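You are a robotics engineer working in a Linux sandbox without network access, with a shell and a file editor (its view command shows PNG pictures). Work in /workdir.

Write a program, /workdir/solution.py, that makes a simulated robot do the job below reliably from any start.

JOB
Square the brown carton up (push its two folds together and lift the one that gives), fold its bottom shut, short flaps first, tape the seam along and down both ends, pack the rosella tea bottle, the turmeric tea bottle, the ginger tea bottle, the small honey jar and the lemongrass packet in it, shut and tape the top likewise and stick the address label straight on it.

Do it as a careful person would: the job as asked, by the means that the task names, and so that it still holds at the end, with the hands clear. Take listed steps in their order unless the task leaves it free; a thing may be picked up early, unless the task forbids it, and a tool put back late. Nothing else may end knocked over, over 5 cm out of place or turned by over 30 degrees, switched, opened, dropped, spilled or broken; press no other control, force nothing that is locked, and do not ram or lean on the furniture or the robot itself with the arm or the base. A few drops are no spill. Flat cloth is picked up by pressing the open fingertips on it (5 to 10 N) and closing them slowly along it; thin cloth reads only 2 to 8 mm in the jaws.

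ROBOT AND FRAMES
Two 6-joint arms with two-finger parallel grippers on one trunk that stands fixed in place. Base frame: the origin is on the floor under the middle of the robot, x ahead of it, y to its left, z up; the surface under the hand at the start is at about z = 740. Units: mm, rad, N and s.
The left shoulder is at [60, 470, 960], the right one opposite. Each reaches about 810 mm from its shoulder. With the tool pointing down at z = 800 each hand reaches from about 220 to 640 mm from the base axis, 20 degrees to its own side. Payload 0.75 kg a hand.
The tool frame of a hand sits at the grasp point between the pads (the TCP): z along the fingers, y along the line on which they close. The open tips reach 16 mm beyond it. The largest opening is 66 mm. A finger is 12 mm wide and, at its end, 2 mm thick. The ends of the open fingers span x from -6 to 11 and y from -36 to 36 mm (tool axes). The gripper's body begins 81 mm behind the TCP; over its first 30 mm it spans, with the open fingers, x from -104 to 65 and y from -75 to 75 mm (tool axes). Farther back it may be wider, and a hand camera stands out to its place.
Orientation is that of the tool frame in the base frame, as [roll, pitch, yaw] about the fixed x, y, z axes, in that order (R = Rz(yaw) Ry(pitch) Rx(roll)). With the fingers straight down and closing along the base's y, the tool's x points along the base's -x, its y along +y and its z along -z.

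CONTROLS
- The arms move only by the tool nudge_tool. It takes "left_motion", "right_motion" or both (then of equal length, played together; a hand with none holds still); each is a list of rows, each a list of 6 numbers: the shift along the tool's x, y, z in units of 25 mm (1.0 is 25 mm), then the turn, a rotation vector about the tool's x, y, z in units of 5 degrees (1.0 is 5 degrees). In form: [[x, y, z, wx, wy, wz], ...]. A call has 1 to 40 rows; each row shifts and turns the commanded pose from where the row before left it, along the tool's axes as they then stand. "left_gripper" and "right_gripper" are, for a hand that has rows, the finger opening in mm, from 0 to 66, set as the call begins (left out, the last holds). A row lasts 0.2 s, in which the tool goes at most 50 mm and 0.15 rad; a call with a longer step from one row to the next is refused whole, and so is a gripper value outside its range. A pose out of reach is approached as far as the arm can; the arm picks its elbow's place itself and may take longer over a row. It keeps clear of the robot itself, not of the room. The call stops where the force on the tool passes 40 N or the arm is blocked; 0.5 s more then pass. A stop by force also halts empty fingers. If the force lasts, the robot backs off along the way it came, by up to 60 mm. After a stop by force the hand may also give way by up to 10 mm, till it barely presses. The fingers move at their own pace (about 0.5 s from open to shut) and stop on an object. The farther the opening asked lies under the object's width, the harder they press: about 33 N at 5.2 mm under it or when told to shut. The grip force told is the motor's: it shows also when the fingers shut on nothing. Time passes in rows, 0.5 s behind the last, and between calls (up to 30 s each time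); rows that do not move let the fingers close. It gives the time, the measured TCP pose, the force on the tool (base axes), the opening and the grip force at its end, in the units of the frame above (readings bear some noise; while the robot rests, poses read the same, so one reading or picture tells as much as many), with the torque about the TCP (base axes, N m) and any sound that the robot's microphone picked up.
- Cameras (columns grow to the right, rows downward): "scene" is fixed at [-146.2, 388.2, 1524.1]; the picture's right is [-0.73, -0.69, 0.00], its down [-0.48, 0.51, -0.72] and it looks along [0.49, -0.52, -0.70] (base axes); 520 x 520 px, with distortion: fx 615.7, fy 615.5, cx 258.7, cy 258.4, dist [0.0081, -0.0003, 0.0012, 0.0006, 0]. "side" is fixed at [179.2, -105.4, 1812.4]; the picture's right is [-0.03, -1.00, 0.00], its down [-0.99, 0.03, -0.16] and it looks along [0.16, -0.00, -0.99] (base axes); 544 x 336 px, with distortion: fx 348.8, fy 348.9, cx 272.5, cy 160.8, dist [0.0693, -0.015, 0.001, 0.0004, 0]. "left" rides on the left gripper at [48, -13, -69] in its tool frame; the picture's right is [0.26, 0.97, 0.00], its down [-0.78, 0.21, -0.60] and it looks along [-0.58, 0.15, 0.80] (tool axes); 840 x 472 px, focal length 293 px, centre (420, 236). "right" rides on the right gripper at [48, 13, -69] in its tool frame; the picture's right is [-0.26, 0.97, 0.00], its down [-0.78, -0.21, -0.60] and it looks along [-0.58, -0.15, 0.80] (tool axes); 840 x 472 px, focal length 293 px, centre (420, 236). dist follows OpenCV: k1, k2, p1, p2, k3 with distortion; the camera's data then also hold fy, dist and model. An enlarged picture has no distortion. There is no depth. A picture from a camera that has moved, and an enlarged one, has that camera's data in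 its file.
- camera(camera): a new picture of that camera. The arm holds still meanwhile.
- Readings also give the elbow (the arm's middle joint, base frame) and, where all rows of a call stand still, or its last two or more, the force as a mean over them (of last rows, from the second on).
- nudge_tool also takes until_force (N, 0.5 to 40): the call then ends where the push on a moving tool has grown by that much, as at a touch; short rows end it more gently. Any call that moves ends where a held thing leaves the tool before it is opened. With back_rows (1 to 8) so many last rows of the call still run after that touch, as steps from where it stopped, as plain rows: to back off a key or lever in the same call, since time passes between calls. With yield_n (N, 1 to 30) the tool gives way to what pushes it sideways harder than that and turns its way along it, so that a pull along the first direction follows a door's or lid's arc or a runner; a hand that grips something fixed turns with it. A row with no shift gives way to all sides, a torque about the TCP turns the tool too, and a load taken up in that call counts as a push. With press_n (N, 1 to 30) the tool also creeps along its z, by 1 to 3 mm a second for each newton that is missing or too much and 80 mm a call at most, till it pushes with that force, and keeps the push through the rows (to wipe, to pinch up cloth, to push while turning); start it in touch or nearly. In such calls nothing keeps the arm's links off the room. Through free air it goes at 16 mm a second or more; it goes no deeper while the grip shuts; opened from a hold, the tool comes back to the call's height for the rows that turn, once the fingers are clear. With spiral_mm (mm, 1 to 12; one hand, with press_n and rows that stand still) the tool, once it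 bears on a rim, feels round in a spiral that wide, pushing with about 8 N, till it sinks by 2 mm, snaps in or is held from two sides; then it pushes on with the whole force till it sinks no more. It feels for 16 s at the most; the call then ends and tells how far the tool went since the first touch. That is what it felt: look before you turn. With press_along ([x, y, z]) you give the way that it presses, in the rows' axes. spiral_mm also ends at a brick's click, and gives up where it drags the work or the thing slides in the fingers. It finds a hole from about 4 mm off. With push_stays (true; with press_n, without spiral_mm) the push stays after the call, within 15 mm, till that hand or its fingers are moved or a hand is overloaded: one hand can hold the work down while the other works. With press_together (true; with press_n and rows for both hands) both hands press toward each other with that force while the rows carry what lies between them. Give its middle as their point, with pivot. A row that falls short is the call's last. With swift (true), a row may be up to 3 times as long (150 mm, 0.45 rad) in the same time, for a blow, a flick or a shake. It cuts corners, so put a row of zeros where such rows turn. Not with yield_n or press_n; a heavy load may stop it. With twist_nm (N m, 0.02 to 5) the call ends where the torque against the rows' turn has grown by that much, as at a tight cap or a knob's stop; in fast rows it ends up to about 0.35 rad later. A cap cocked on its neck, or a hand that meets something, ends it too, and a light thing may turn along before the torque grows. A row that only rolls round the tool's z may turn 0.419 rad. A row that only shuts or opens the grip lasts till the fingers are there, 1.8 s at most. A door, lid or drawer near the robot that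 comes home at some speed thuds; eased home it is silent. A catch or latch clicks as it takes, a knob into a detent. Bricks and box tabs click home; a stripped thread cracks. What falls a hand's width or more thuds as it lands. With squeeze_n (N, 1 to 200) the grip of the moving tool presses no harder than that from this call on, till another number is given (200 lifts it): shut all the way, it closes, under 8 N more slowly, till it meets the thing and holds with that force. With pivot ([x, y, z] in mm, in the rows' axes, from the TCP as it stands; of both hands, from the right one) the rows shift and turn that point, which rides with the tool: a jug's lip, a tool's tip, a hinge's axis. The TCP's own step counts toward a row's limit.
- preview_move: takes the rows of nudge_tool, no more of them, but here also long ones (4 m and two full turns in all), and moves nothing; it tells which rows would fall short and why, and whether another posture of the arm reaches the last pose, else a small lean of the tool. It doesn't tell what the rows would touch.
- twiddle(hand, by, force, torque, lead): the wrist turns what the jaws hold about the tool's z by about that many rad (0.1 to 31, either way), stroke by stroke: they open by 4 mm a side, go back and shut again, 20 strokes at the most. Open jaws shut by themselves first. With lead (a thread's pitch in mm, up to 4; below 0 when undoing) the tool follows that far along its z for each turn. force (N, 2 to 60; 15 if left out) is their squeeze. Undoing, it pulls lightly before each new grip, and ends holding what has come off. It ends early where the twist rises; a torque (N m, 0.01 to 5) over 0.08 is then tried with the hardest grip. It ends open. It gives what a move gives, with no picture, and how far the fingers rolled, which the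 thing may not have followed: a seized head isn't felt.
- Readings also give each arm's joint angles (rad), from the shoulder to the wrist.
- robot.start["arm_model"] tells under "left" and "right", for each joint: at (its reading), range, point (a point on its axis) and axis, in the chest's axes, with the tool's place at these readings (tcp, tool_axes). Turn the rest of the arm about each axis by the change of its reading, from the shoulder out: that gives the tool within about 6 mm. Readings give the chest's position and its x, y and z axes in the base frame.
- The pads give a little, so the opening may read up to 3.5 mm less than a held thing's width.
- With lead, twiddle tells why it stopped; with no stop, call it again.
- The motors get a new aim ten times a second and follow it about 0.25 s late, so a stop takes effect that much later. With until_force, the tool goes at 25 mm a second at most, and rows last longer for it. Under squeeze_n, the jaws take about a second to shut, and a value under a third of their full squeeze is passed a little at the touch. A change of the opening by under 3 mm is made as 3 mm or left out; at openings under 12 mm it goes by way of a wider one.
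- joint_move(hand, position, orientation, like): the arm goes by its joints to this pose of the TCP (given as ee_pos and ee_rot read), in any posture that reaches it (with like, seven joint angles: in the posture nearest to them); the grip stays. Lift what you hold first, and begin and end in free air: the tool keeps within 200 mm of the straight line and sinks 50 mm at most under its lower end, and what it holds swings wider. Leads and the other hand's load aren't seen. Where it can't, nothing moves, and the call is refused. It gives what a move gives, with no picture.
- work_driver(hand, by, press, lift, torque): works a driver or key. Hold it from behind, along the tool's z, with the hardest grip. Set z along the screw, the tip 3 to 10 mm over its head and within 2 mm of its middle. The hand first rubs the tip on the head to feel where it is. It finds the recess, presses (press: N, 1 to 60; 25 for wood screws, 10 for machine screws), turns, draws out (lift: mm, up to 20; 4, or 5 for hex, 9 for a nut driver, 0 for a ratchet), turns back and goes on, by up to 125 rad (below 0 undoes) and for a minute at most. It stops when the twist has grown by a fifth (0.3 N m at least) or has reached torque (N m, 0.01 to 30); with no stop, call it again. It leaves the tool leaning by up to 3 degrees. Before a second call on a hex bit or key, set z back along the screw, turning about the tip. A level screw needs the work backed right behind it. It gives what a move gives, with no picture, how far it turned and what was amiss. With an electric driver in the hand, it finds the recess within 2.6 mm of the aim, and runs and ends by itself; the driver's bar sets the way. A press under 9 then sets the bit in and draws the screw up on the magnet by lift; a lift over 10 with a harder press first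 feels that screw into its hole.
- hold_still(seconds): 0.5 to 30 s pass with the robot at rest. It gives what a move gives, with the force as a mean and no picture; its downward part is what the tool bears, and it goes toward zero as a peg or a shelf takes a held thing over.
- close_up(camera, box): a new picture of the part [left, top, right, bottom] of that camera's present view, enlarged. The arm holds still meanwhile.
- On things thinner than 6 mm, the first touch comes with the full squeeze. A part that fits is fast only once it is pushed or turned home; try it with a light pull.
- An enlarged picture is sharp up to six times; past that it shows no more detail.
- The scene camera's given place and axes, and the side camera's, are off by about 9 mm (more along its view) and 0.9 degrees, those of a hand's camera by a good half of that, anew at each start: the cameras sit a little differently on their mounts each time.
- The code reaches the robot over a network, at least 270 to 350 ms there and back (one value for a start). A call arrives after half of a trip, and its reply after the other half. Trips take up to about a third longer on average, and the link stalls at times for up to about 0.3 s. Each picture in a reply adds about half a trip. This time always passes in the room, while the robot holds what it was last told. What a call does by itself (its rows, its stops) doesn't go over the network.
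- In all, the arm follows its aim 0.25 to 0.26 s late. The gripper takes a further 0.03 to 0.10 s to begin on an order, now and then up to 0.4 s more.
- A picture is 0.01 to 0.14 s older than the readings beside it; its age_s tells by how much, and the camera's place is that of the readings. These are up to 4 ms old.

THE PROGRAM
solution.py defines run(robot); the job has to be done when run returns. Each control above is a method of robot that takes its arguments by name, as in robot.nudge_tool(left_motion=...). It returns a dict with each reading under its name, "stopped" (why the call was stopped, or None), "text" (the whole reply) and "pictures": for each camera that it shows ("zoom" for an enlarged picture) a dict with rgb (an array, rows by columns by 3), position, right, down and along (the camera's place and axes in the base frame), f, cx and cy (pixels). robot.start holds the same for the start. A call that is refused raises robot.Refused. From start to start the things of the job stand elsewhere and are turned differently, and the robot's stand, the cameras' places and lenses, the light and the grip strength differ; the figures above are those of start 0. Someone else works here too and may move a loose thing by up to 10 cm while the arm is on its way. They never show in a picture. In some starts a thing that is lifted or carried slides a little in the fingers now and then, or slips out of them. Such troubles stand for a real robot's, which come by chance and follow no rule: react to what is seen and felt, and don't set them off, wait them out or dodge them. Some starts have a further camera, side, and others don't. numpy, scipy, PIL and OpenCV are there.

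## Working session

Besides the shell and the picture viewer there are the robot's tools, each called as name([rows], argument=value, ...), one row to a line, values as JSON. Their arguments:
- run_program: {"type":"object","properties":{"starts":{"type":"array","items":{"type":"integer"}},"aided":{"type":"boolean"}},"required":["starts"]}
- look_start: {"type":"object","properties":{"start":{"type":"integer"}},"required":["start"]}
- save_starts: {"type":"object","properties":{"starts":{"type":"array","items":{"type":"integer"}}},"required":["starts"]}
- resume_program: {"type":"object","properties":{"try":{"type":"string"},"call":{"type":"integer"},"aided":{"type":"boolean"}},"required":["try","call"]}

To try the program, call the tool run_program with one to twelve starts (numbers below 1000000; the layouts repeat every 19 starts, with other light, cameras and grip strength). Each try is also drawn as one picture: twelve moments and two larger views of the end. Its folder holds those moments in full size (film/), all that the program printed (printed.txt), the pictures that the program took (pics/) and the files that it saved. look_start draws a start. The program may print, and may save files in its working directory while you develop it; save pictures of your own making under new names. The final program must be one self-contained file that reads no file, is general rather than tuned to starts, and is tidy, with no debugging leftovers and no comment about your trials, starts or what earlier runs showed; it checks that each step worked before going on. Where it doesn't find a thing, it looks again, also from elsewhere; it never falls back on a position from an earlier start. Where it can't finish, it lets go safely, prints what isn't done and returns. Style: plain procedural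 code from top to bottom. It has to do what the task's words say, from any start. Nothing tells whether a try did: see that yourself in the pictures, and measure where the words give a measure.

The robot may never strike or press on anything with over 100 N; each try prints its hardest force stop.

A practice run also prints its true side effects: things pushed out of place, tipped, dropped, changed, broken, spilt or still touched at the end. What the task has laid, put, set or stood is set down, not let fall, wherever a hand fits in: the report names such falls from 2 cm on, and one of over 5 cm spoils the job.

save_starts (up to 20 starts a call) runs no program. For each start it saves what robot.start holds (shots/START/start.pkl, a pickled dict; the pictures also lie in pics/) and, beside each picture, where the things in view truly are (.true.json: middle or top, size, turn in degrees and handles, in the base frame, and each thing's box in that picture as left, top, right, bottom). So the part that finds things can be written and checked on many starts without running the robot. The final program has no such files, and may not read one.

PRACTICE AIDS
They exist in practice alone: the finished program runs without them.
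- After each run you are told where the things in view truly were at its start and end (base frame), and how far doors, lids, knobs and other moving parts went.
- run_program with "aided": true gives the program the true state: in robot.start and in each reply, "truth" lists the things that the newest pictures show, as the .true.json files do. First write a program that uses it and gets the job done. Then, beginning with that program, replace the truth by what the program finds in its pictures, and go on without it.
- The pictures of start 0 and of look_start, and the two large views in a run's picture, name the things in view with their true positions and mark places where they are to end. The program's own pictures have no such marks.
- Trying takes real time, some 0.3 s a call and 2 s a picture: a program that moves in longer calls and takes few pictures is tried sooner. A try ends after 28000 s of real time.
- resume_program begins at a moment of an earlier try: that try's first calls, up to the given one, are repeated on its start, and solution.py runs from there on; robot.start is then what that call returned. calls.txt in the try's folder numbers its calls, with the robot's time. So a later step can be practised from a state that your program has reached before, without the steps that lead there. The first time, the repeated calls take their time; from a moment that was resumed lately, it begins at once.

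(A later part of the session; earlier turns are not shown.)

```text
truly, at the start (base frame, mm): brown carton middle [363.0, -175.0, 742.0], turned -90.0 degrees; rosella tea bottle middle [500.0, -28.0, 795.0], turned 103.0 degrees; brown carton inside top [303.0, -175.0, 818.0], turned -90.0 degrees; turmeric tea bottle middle [288.0, 209.0, 795.0], turned 49.0 degrees; ginger tea bottle middle [360.0, 232.0, 795.0], turned -72.0 degrees; small honey jar middle [352.0, -26.0, 772.0], turned -101.0 degrees; lemongrass packet middle [356.0, 114.0, 770.0], turned 95.0 degrees; address label middle [478.0, 75.0, 815.0], turned -90.0 degrees; label feeder middle [504.0, 75.0, 777.0], turned -90.0 degrees; brown carton left bottom flap middle [263.0, -140.0, 748.0], turned to 0.0 degrees (shut 90.0, open 0.0); brown carton left wall middle [363.0, -140.0, 748.0], turned to 2.0 degrees (shut 90.0, open 0.0); brown carton front bottom flap middle [259.0, -175.0, 742.0], turned to 0.0 degrees (shut 90.0, open 0.0); brown carton left top flap middle [463.0, -140.0, 748.0], turned to 0.0 degrees (shut 90.0, open 0.0); brown carton back bottom flap middle [259.0, -325.0, 751.0], turned to 0.0 degrees (shut 90.0, open 0.0); brown carton back wall middle [363.0, -325.0, 751.0], turned to 178.0 degrees (shut 90.0, open 0.0); brown carton front top flap middle [467.0, -175.0, 742.0], turned to 0.0 degrees (shut 90.0, open 0.0)
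truly, at the end (base frame, mm): brown carton middle [312.0, -237.0, 807.0], turned 153.0 degrees; rosella tea bottle middle [331.0, -168.0, 799.0], turned -20.0 degrees; brown carton inside top [346.0, -169.0, 748.0], turned 153.0 degrees; turmeric tea bottle middle [350.0, -116.0, 799.0], turned 64.0 degrees; ginger tea bottle middle [328.0, -215.0, 799.0], turned 122.0 degrees; small honey jar middle [379.0, -154.0, 778.0], turned -132.0 degrees; lemongrass packet middle [300.0, -118.0, 777.0], turned 64.0 degrees; address label middle [325.0, -196.0, 876.0], turned -114.0 degrees; brown carton front top flap middle [329.0, -203.0, 873.0], turned to 90.2 degrees (shut 90.0, open 0.0); brown carton left top flap middle [409.0, -202.0, 866.0], turned to 95.2 degrees (shut 90.0, open 0.0); blue tape gun middle [364.0, -569.0, 769.0], turned 11.0 degrees; brown carton left wall middle [443.0, -218.0, 807.0], turned to 87.4 degrees (shut 90.0, open 0.0); brown carton back top flap middle [358.0, -131.0, 873.0], turned to 90.3 degrees (shut 90.0, open 0.0); brown carton right top flap middle [278.0, -133.0, 869.0], turned to 89.9 degrees (shut 90.0, open 0.0); brown carton front bottom flap middle [329.0, -203.0, 742.0], turned to 90.0 degrees (shut 90.0, open 0.0); brown carton left bottom flap middle [408.0, -202.0, 745.0], turned to 89.7 degrees (shut 90.0, open 0.0)
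truly, parts that move: brown carton left bottom flap turns from 90 (shut) to 0 (open) degrees: 0 at the start, 0 to 163.7 on the way, 89.7 at the end; brown carton left wall turns from 90 (shut) to 0 (open) degrees: 2 at the start, 2 to 135 on the way, 87.4 at the end; brown carton front bottom flap turns from 90 (shut) to 0 (open) degrees: 0 at the start, 0 to 90.5 on the way, 90 at the end; brown carton left top flap turns from 90 (shut) to 0 (open) degrees: 0 at the start, 0 to 166.5 on the way, 95.2 at the end; brown carton back bottom flap turns from 90 (shut) to 0 (open) degrees: 0 at the start, -10.7 to 90.5 on the way, 90 at the end; brown carton back wall turns from 90 (shut) to 0 (open) degrees: 178 at the start, 45 to 178 on the way, 92.6 at the end; brown carton front top flap turns from 90 (shut) to 0 (open) degrees: 0 at the start, -72.5 to 90.4 on the way, 90.2 at the end; brown carton right wall turns from 90 (shut) to 0 (open) degrees: 2 at the start, 2 to 135 on the way, 87.4 at the end
The carton is packed, taped and labelled.

start 121: the program ran to its end; ended at 2377 s after 1246 calls; force stops 0; side effects: none; picture: runs/103_start121/film.png
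truly, at the start (base frame, mm): brown carton middle [435.0, -127.0, 742.0], turned -52.0 degrees; rosella tea bottle middle [343.0, 58.0, 795.0], turned -72.0 degrees; brown carton inside top [388.0, -163.0, 818.0], turned -52.0 degrees; turmeric tea bottle middle [323.0, 186.0, 795.0], turned -159.0 degrees; ginger tea bottle middle [353.0, 306.0, 795.0], turned 105.0 degrees; small honey jar middle [450.0, 105.0, 772.0], turned -12.0 degrees; lemongrass packet middle [451.0, 286.0, 770.0], turned -63.0 degrees; address label middle [611.0, 149.0, 815.0], turned -107.0 degrees; brown carton left bottom flap middle [335.0, -160.0, 748.0], turned to 0.0 degrees (shut 90.0, open 0.0); brown carton front bottom flap middle [353.0, -190.0, 742.0], turned to 0.0 degrees (shut 90.0, open 0.0); brown carton left wall middle [414.0, -99.0, 748.0], turned to 2.0 degrees (shut 90.0, open 0.0); brown carton left top flap middle [493.0, -37.0, 748.0], turned to 0.0 degrees (shut 90.0, open 0.0); brown carton back bottom flap middle [446.0, -309.0, 751.0], turned to 0.0 degrees (shut 90.0, open 0.0); brown carton back wall middle [528.0, -245.0, 751.0], turned to 178.0 degrees (shut 90.0, open 0.0); brown carton front top flap middle [517.0, -63.0, 742.0], turned to 0.0 degrees (shut 90.0, open 0.0); brown carton right bottom flap middle [470.0, -334.0, 744.0], turned to -0.0 degrees (shut 90.0, open 0.0)
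truly, at the end (base frame, mm): brown carton middle [332.0, -231.0, 807.0], turned 156.0 degrees; rosella tea bottle middle [344.0, -163.0, 799.0], turned 166.0 degrees; brown carton inside top [362.0, -161.0, 748.0], turned 156.0 degrees; turmeric tea bottle middle [365.0, -106.0, 799.0], turned -157.0 degrees; ginger tea bottle middle [351.0, -213.0, 799.0], turned -143.0 degrees; small honey jar middle [393.0, -148.0, 778.0], turned -32.0 degrees; lemongrass packet middle [311.0, -114.0, 777.0], turned 66.0 degrees; address label middle [345.0, -191.0, 875.0], turned -113.0 degrees; brown carton front top flap middle [347.0, -196.0, 873.0], turned to 90.2 degrees (shut 90.0, open 0.0); brown carton left top flap middle [426.0, -190.0, 867.0], turned to 93.6 degrees (shut 90.0, open 0.0); blue tape gun middle [522.0, -480.0, 769.0], turned 3.0 degrees; brown carton left wall middle [462.0, -204.0, 807.0], turned to 87.4 degrees (shut 90.0, open 0.0); brown carton back top flap middle [372.0, -123.0, 873.0], turned to 90.3 degrees (shut 90.0, open 0.0); brown carton right top flap middle [292.0, -129.0, 869.0], turned to 90.0 degrees (shut 90.0, open 0.0); brown carton front bottom flap middle [347.0, -196.0, 742.0], turned to 90.0 degrees (shut 90.0, open 0.0); brown carton left bottom flap middle [426.0, -190.0, 745.0], turned to 89.7 degrees (shut 90.0, open 0.0)
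truly, parts that move: brown carton left bottom flap turns from 90 (shut) to 0 (open) degrees: 0 at the start, 0 to 163.8 on the way, 89.7 at the end; brown carton front bottom flap turns from 90 (shut) to 0 (open) degrees: 0 at the start, -4.6 to 90.5 on the way, 90 at the end; brown carton left wall turns from 90 (shut) to 0 (open) degrees: 2 at the start, 2 to 135 on the way, 87.4 at the end; brown carton left top flap turns from 90 (shut) to 0 (open) degrees: 0 at the start, 0 to 166.6 on the way, 93.6 at the end; brown carton back bottom flap turns from 90 (shut) to 0 (open) degrees: 0 at the start, -8.4 to 90.5 on the way, 90 at the end; brown carton back wall turns from 90 (shut) to 0 (open) degrees: 178 at the start, 45 to 178 on the way, 92.6 at the end; brown carton front top flap turns from 90 (shut) to 0 (open) degrees: 0 at the start, -65.8 to 90.4 on the way, 90.2 at the end; brown carton right bottom flap turns from 90 (shut) to 0 (open) degrees: -0 at the start, -0 to 168.4 on the way, 89.7 at the end
Looking again, because a move was stopped (stopped in row 4 (left hand): the held thing left the tool; the commanded pose is now the measured one).
Looking again, because a move was stopped (stopped in row 6 (right hand): the held thing left the tool; the commanded pose is now the measured one).
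Looking again, because a move was stopped (stopped in row 7 (right hand): the held thing left the tool; the commanded pose is now the measured one).
The carton is packed, taped and labelled.

start 122: the program ran to its end; ended at 2216 s after 1198 calls; force stops 0; side effects: none; picture: runs/103_start122/film.png
truly, at the start (base frame, mm): brown carton middle [390.0, -200.0, 742.0], turned -82.0 degrees; rosella tea bottle middle [256.0, 172.0, 795.0], turned -148.0 degrees; brown carton inside top [331.0, -208.0, 818.0], turned -82.0 degrees; turmeric tea bottle middle [232.0, 18.0, 795.0], turned -83.0 degrees; ginger tea bottle middle [348.0, 131.0, 795.0], turned -97.0 degrees; small honey jar middle [332.0, 15.0, 772.0], turned 35.0 degrees; lemongrass packet middle [525.0, 151.0, 770.0], turned -73.0 degrees; address label middle [458.0, 25.0, 815.0], turned -98.0 degrees; brown carton left bottom flap middle [286.0, -179.0, 748.0], turned to 0.0 degrees (shut 90.0, open 0.0); brown carton front bottom flap middle [287.0, -214.0, 742.0], turned to 0.0 degrees (shut 90.0, open 0.0); brown carton left wall middle [385.0, -165.0, 748.0], turned to 2.0 degrees (shut 90.0, open 0.0); brown carton back bottom flap middle [308.0, -363.0, 751.0], turned to 0.0 degrees (shut 90.0, open 0.0); brown carton back wall middle [411.0, -348.0, 751.0], turned to 178.0 degrees (shut 90.0, open 0.0); label feeder middle [484.0, 21.0, 777.0], turned -98.0 degrees; brown carton left top flap middle [484.0, -151.0, 748.0], turned to 0.0 degrees (shut 90.0, open 0.0); brown carton front top flap middle [493.0, -185.0, 742.0], turned to 0.0 degrees (shut 90.0, open 0.0)
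truly, at the end (base frame, mm): brown carton middle [308.0, -236.0, 807.0], turned 158.0 degrees; rosella tea bottle middle [319.0, -166.0, 799.0], turned -161.0 degrees; brown carton inside top [337.0, -165.0, 748.0], turned 158.0 degrees; turmeric tea bottle middle [327.0, -215.0, 799.0], turned 115.0 degrees; ginger tea bottle middle [337.0, -112.0, 799.0], turned -80.0 degrees; small honey jar middle [366.0, -150.0, 778.0], turned 119.0 degrees; lemongrass packet middle [287.0, -118.0, 777.0], turned -112.0 degrees; address label middle [317.0, -194.0, 875.0], turned -112.0 degrees; brown carton front top flap middle [322.0, -200.0, 873.0], turned to 90.2 degrees (shut 90.0, open 0.0); brown carton left top flap middle [402.0, -193.0, 867.0], turned to 93.0 degrees (shut 90.0, open 0.0); blue tape gun middle [461.0, -569.0, 769.0], turned 23.0 degrees; brown carton left wall middle [438.0, -206.0, 807.0], turned to 87.4 degrees (shut 90.0, open 0.0); brown carton back top flap middle [346.0, -127.0, 873.0], turned to 90.2 degrees (shut 90.0, open 0.0); brown carton right top flap middle [267.0, -134.0, 869.0], turned to 89.9 degrees (shut 90.0, open 0.0); brown carton front bottom flap middle [322.0, -200.0, 742.0], turned to 90.0 degrees (shut 90.0, open 0.0); brown carton left bottom flap middle [402.0, -193.0, 745.0], turned to 89.7 degrees (shut 90.0, open 0.0)
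truly, parts that move: brown carton left bottom flap turns from 90 (shut) to 0 (open) degrees: 0 at the start, 0 to 164.6 on the way, 89.7 at the end; brown carton front bottom flap turns from 90 (shut) to 0 (open) degrees: 0 at the start, -3.5 to 90.5 on the way, 90 at the end; brown carton left wall turns from 90 (shut) to 0 (open) degrees: 2 at the start, 2 to 135 on the way, 87.4 at the end; brown carton back bottom flap turns from 90 (shut) to 0 (open) degrees: 0 at the start, -10.3 to 90.5 on the way, 90 at the end; brown carton back wall turns from 90 (shut) to 0 (open) degrees: 178 at the start, 45 to 178 on the way, 92.6 at the end; brown carton left top flap turns from 90 (shut) to 0 (open) degrees: 0 at the start, 0 to 165.2 on the way, 93 at the end; brown carton front top flap turns from 90 (shut) to 0 (open) degrees: 0 at the start, -69.9 to 90.4 on the way, 90.2 at the end; brown carton back top flap turns from 90 (shut) to 0 (open) degrees: 0 at the start, -76.3 to 90.3 on the way, 90.2 at the end
Looking again, because the jar is not where it was.
The carton is packed, taped and labelled.

start 123: the program ran to its end; ended at 2278 s after 1200 calls; force stops 0; side effects: none; picture: runs/103_start123/film.png
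truly, at the start (base frame, mm): brown carton middle [353.0, -207.0, 742.0], turned -97.0 degrees; rosella tea bottle middle [502.0, -72.0, 795.0], turned -80.0 degrees; brown carton inside top [294.0, -201.0, 818.0], turned -97.0 degrees; turmeric tea bottle middle [300.0, 29.0, 795.0], turned 178.0 degrees; ginger tea bottle middle [291.0, 120.0, 795.0], turned -78.0 degrees; small honey jar middle [371.0, -45.0, 772.0], turned 73.0 degrees; lemongrass packet middle [452.0, 163.0, 770.0], turned -138.0 degrees; address label middle [482.0, 34.0, 815.0], turned -85.0 degrees; brown carton back top flap middle [439.0, -368.0, 751.0], turned to 0.0 degrees (shut 90.0, open 0.0); brown carton back wall middle [336.0, -356.0, 751.0], turned to 178.0 degrees (shut 90.0, open 0.0); brown carton front top flap middle [456.0, -219.0, 742.0], turned to 0.0 degrees (shut 90.0, open 0.0); brown carton left top flap middle [456.0, -184.0, 748.0], turned to 0.0 degrees (shut 90.0, open 0.0); brown carton left wall middle [357.0, -172.0, 748.0], turned to 2.0 degrees (shut 90.0, open 0.0); label feeder middle [508.0, 37.0, 777.0], turned -85.0 degrees; brown carton back bottom flap middle [233.0, -344.0, 751.0], turned to 0.0 degrees (shut 90.0, open 0.0); brown carton left bottom flap middle [258.0, -161.0, 748.0], turned to 0.0 degrees (shut 90.0, open 0.0)
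truly, at the end (base frame, mm): brown carton middle [313.0, -232.0, 807.0], turned 156.0 degrees; rosella tea bottle middle [329.0, -155.0, 799.0], turned -8.0 degrees; brown carton inside top [344.0, -161.0, 748.0], turned 156.0 degrees; turmeric tea bottle middle [352.0, -105.0, 799.0], turned -163.0 degrees; ginger tea bottle middle [333.0, -202.0, 799.0], turned 62.0 degrees; small honey jar middle [377.0, -144.0, 778.0], turned 174.0 degrees; lemongrass packet middle [299.0, -111.0, 777.0], turned -115.0 degrees; address label middle [331.0, -192.0, 875.0], turned -114.0 degrees; brown carton front top flap middle [328.0, -197.0, 873.0], turned to 90.3 degrees (shut 90.0, open 0.0); brown carton left top flap middle [410.0, -191.0, 866.0], turned to 95.3 degrees (shut 90.0, open 0.0); blue tape gun middle [412.0, -566.0, 769.0], turned 18.0 degrees; brown carton left wall middle [445.0, -205.0, 807.0], turned to 88.7 degrees (shut 90.0, open 0.0); brown carton back top flap middle [356.0, -124.0, 873.0], turned to 90.3 degrees (shut 90.0, open 0.0); brown carton right top flap middle [275.0, -130.0, 869.0], turned to 90.0 degrees (shut 90.0, open 0.0); brown carton front bottom flap middle [328.0, -197.0, 742.0], turned to 90.0 degrees (shut 90.0, open 0.0); brown carton left bottom flap middle [410.0, -191.0, 745.0], turned to 89.7 degrees (shut 90.0, open 0.0)
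truly, parts that move: brown carton back top flap turns from 90 (shut) to 0 (open) degrees: 0 at the start, -76.3 to 90.4 on the way, 90.3 at the end; brown carton back wall turns from 90 (shut) to 0 (open) degrees: 178 at the start, 45 to 178 on the way, 91.3 at the end; brown carton front top flap turns from 90 (shut) to 0 (open) degrees: 0 at the start, -69.1 to 90.5 on the way, 90.3 at the end; brown carton left top flap turns from 90 (shut) to 0 (open) degrees: 0 at the start, 0 to 166.9 on the way, 95.3 at the end; brown carton left wall turns from 90 (shut) to 0 (open) degrees: 2 at the start, 2 to 135 on the way, 88.7 at the end; brown carton back bottom flap turns from 90 (shut) to 0 (open) degrees: 0 at the start, -9.6 to 90.5 on the way, 90 at the end; brown carton left bottom flap turns from 90 (shut) to 0 (open) degrees: 0 at the start, 0 to 165.3 on the way, 89.7 at the end; brown carton front bottom flap turns from 90 (shut) to 0 (open) degrees: 0 at the start, -2.1 to 90.5 on the way, 90 at the end
Looking again, because the jar is not where it was.
The carton is packed, taped and labelled.
```

```bash
cd /workdir; ls; ls runs | tail -15; cmp solution.py dev/bak103/solution_final.py && echo same; cat dev/ver.py
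```

```text
__pycache__
dev
pics
runs
shots
solution.py
start0
100_start109
101_start109
102_start109
103_start112
103_start113
103_start114
103_start115
103_start116
103_start117
103_start118
103_start119
103_start120
103_start121
103_start122
103_start123
same
#!/usr/bin/env python3
"""ver.py run starts.. -> /tmp/a.png: per start both ends after bottom taping, after top taping, and the label"""
import sys,glob,json,os,re,numpy as np,cv2
rows=[]
for s in sys.argv[2:]:
    d=glob.glob(f'/workdir/runs/{int(sys.argv[1]):03d}_start{s}')[0]+'/pics/'
    names={int(os.path.basename(p).split('_')[0]):os.path.basename(p)[:-4] for p in glob.glob(d+'*.png') if not os.path.basename(p).startswith('000')}
    ks=sorted(names); pairs=[]
    for a,b,c in zip(ks,ks[1:],ks[2:]):
        if 'right' in names[a] and 'right' in names[b] and 'zoom' in names[c] and b-a<7 and c-b==1:
            pa,pb=(np.array(json.load(open(d+names[k]+'.json'))['position']) for k in (a,b)); pairs.append((a,b,np.linalg.norm(pa-pb),pa[2]))
    wide=[p for p in pairs if p[2]>350]
    hi=[p for p in wide if p[3]>wide[-1][3]+30] or wide[:1]
    pick=[hi[-1][0],hi[-1][1],wide[-1][0],wide[-1][1],pairs[-1][1]]
    ims=[cv2.resize(cv2.imread(d+names[k]+'.png')[0:330,200:640],(300,225),interpolation=cv2.INTER_AREA) for k in pick]
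    for im,k in zip(ims,pick): cv2.putText(im,f'{s}:{k}',(4,16),0,0.5,(0,255,255),1)
    rows.append(np.hstack(ims))
cv2.imwrite('/tmp/a.png',np.vstack(rows)); print('ok')
```

```bash
cd /workdir/dev; ./ver.py 103 112 114 116 117 118 && cp /tmp/a.png /tmp/v1.png; ./ver.py 103 119 120 121 122 123 && cp /tmp/a.png /tmp/v2.png
```

```text
ok
ok
```

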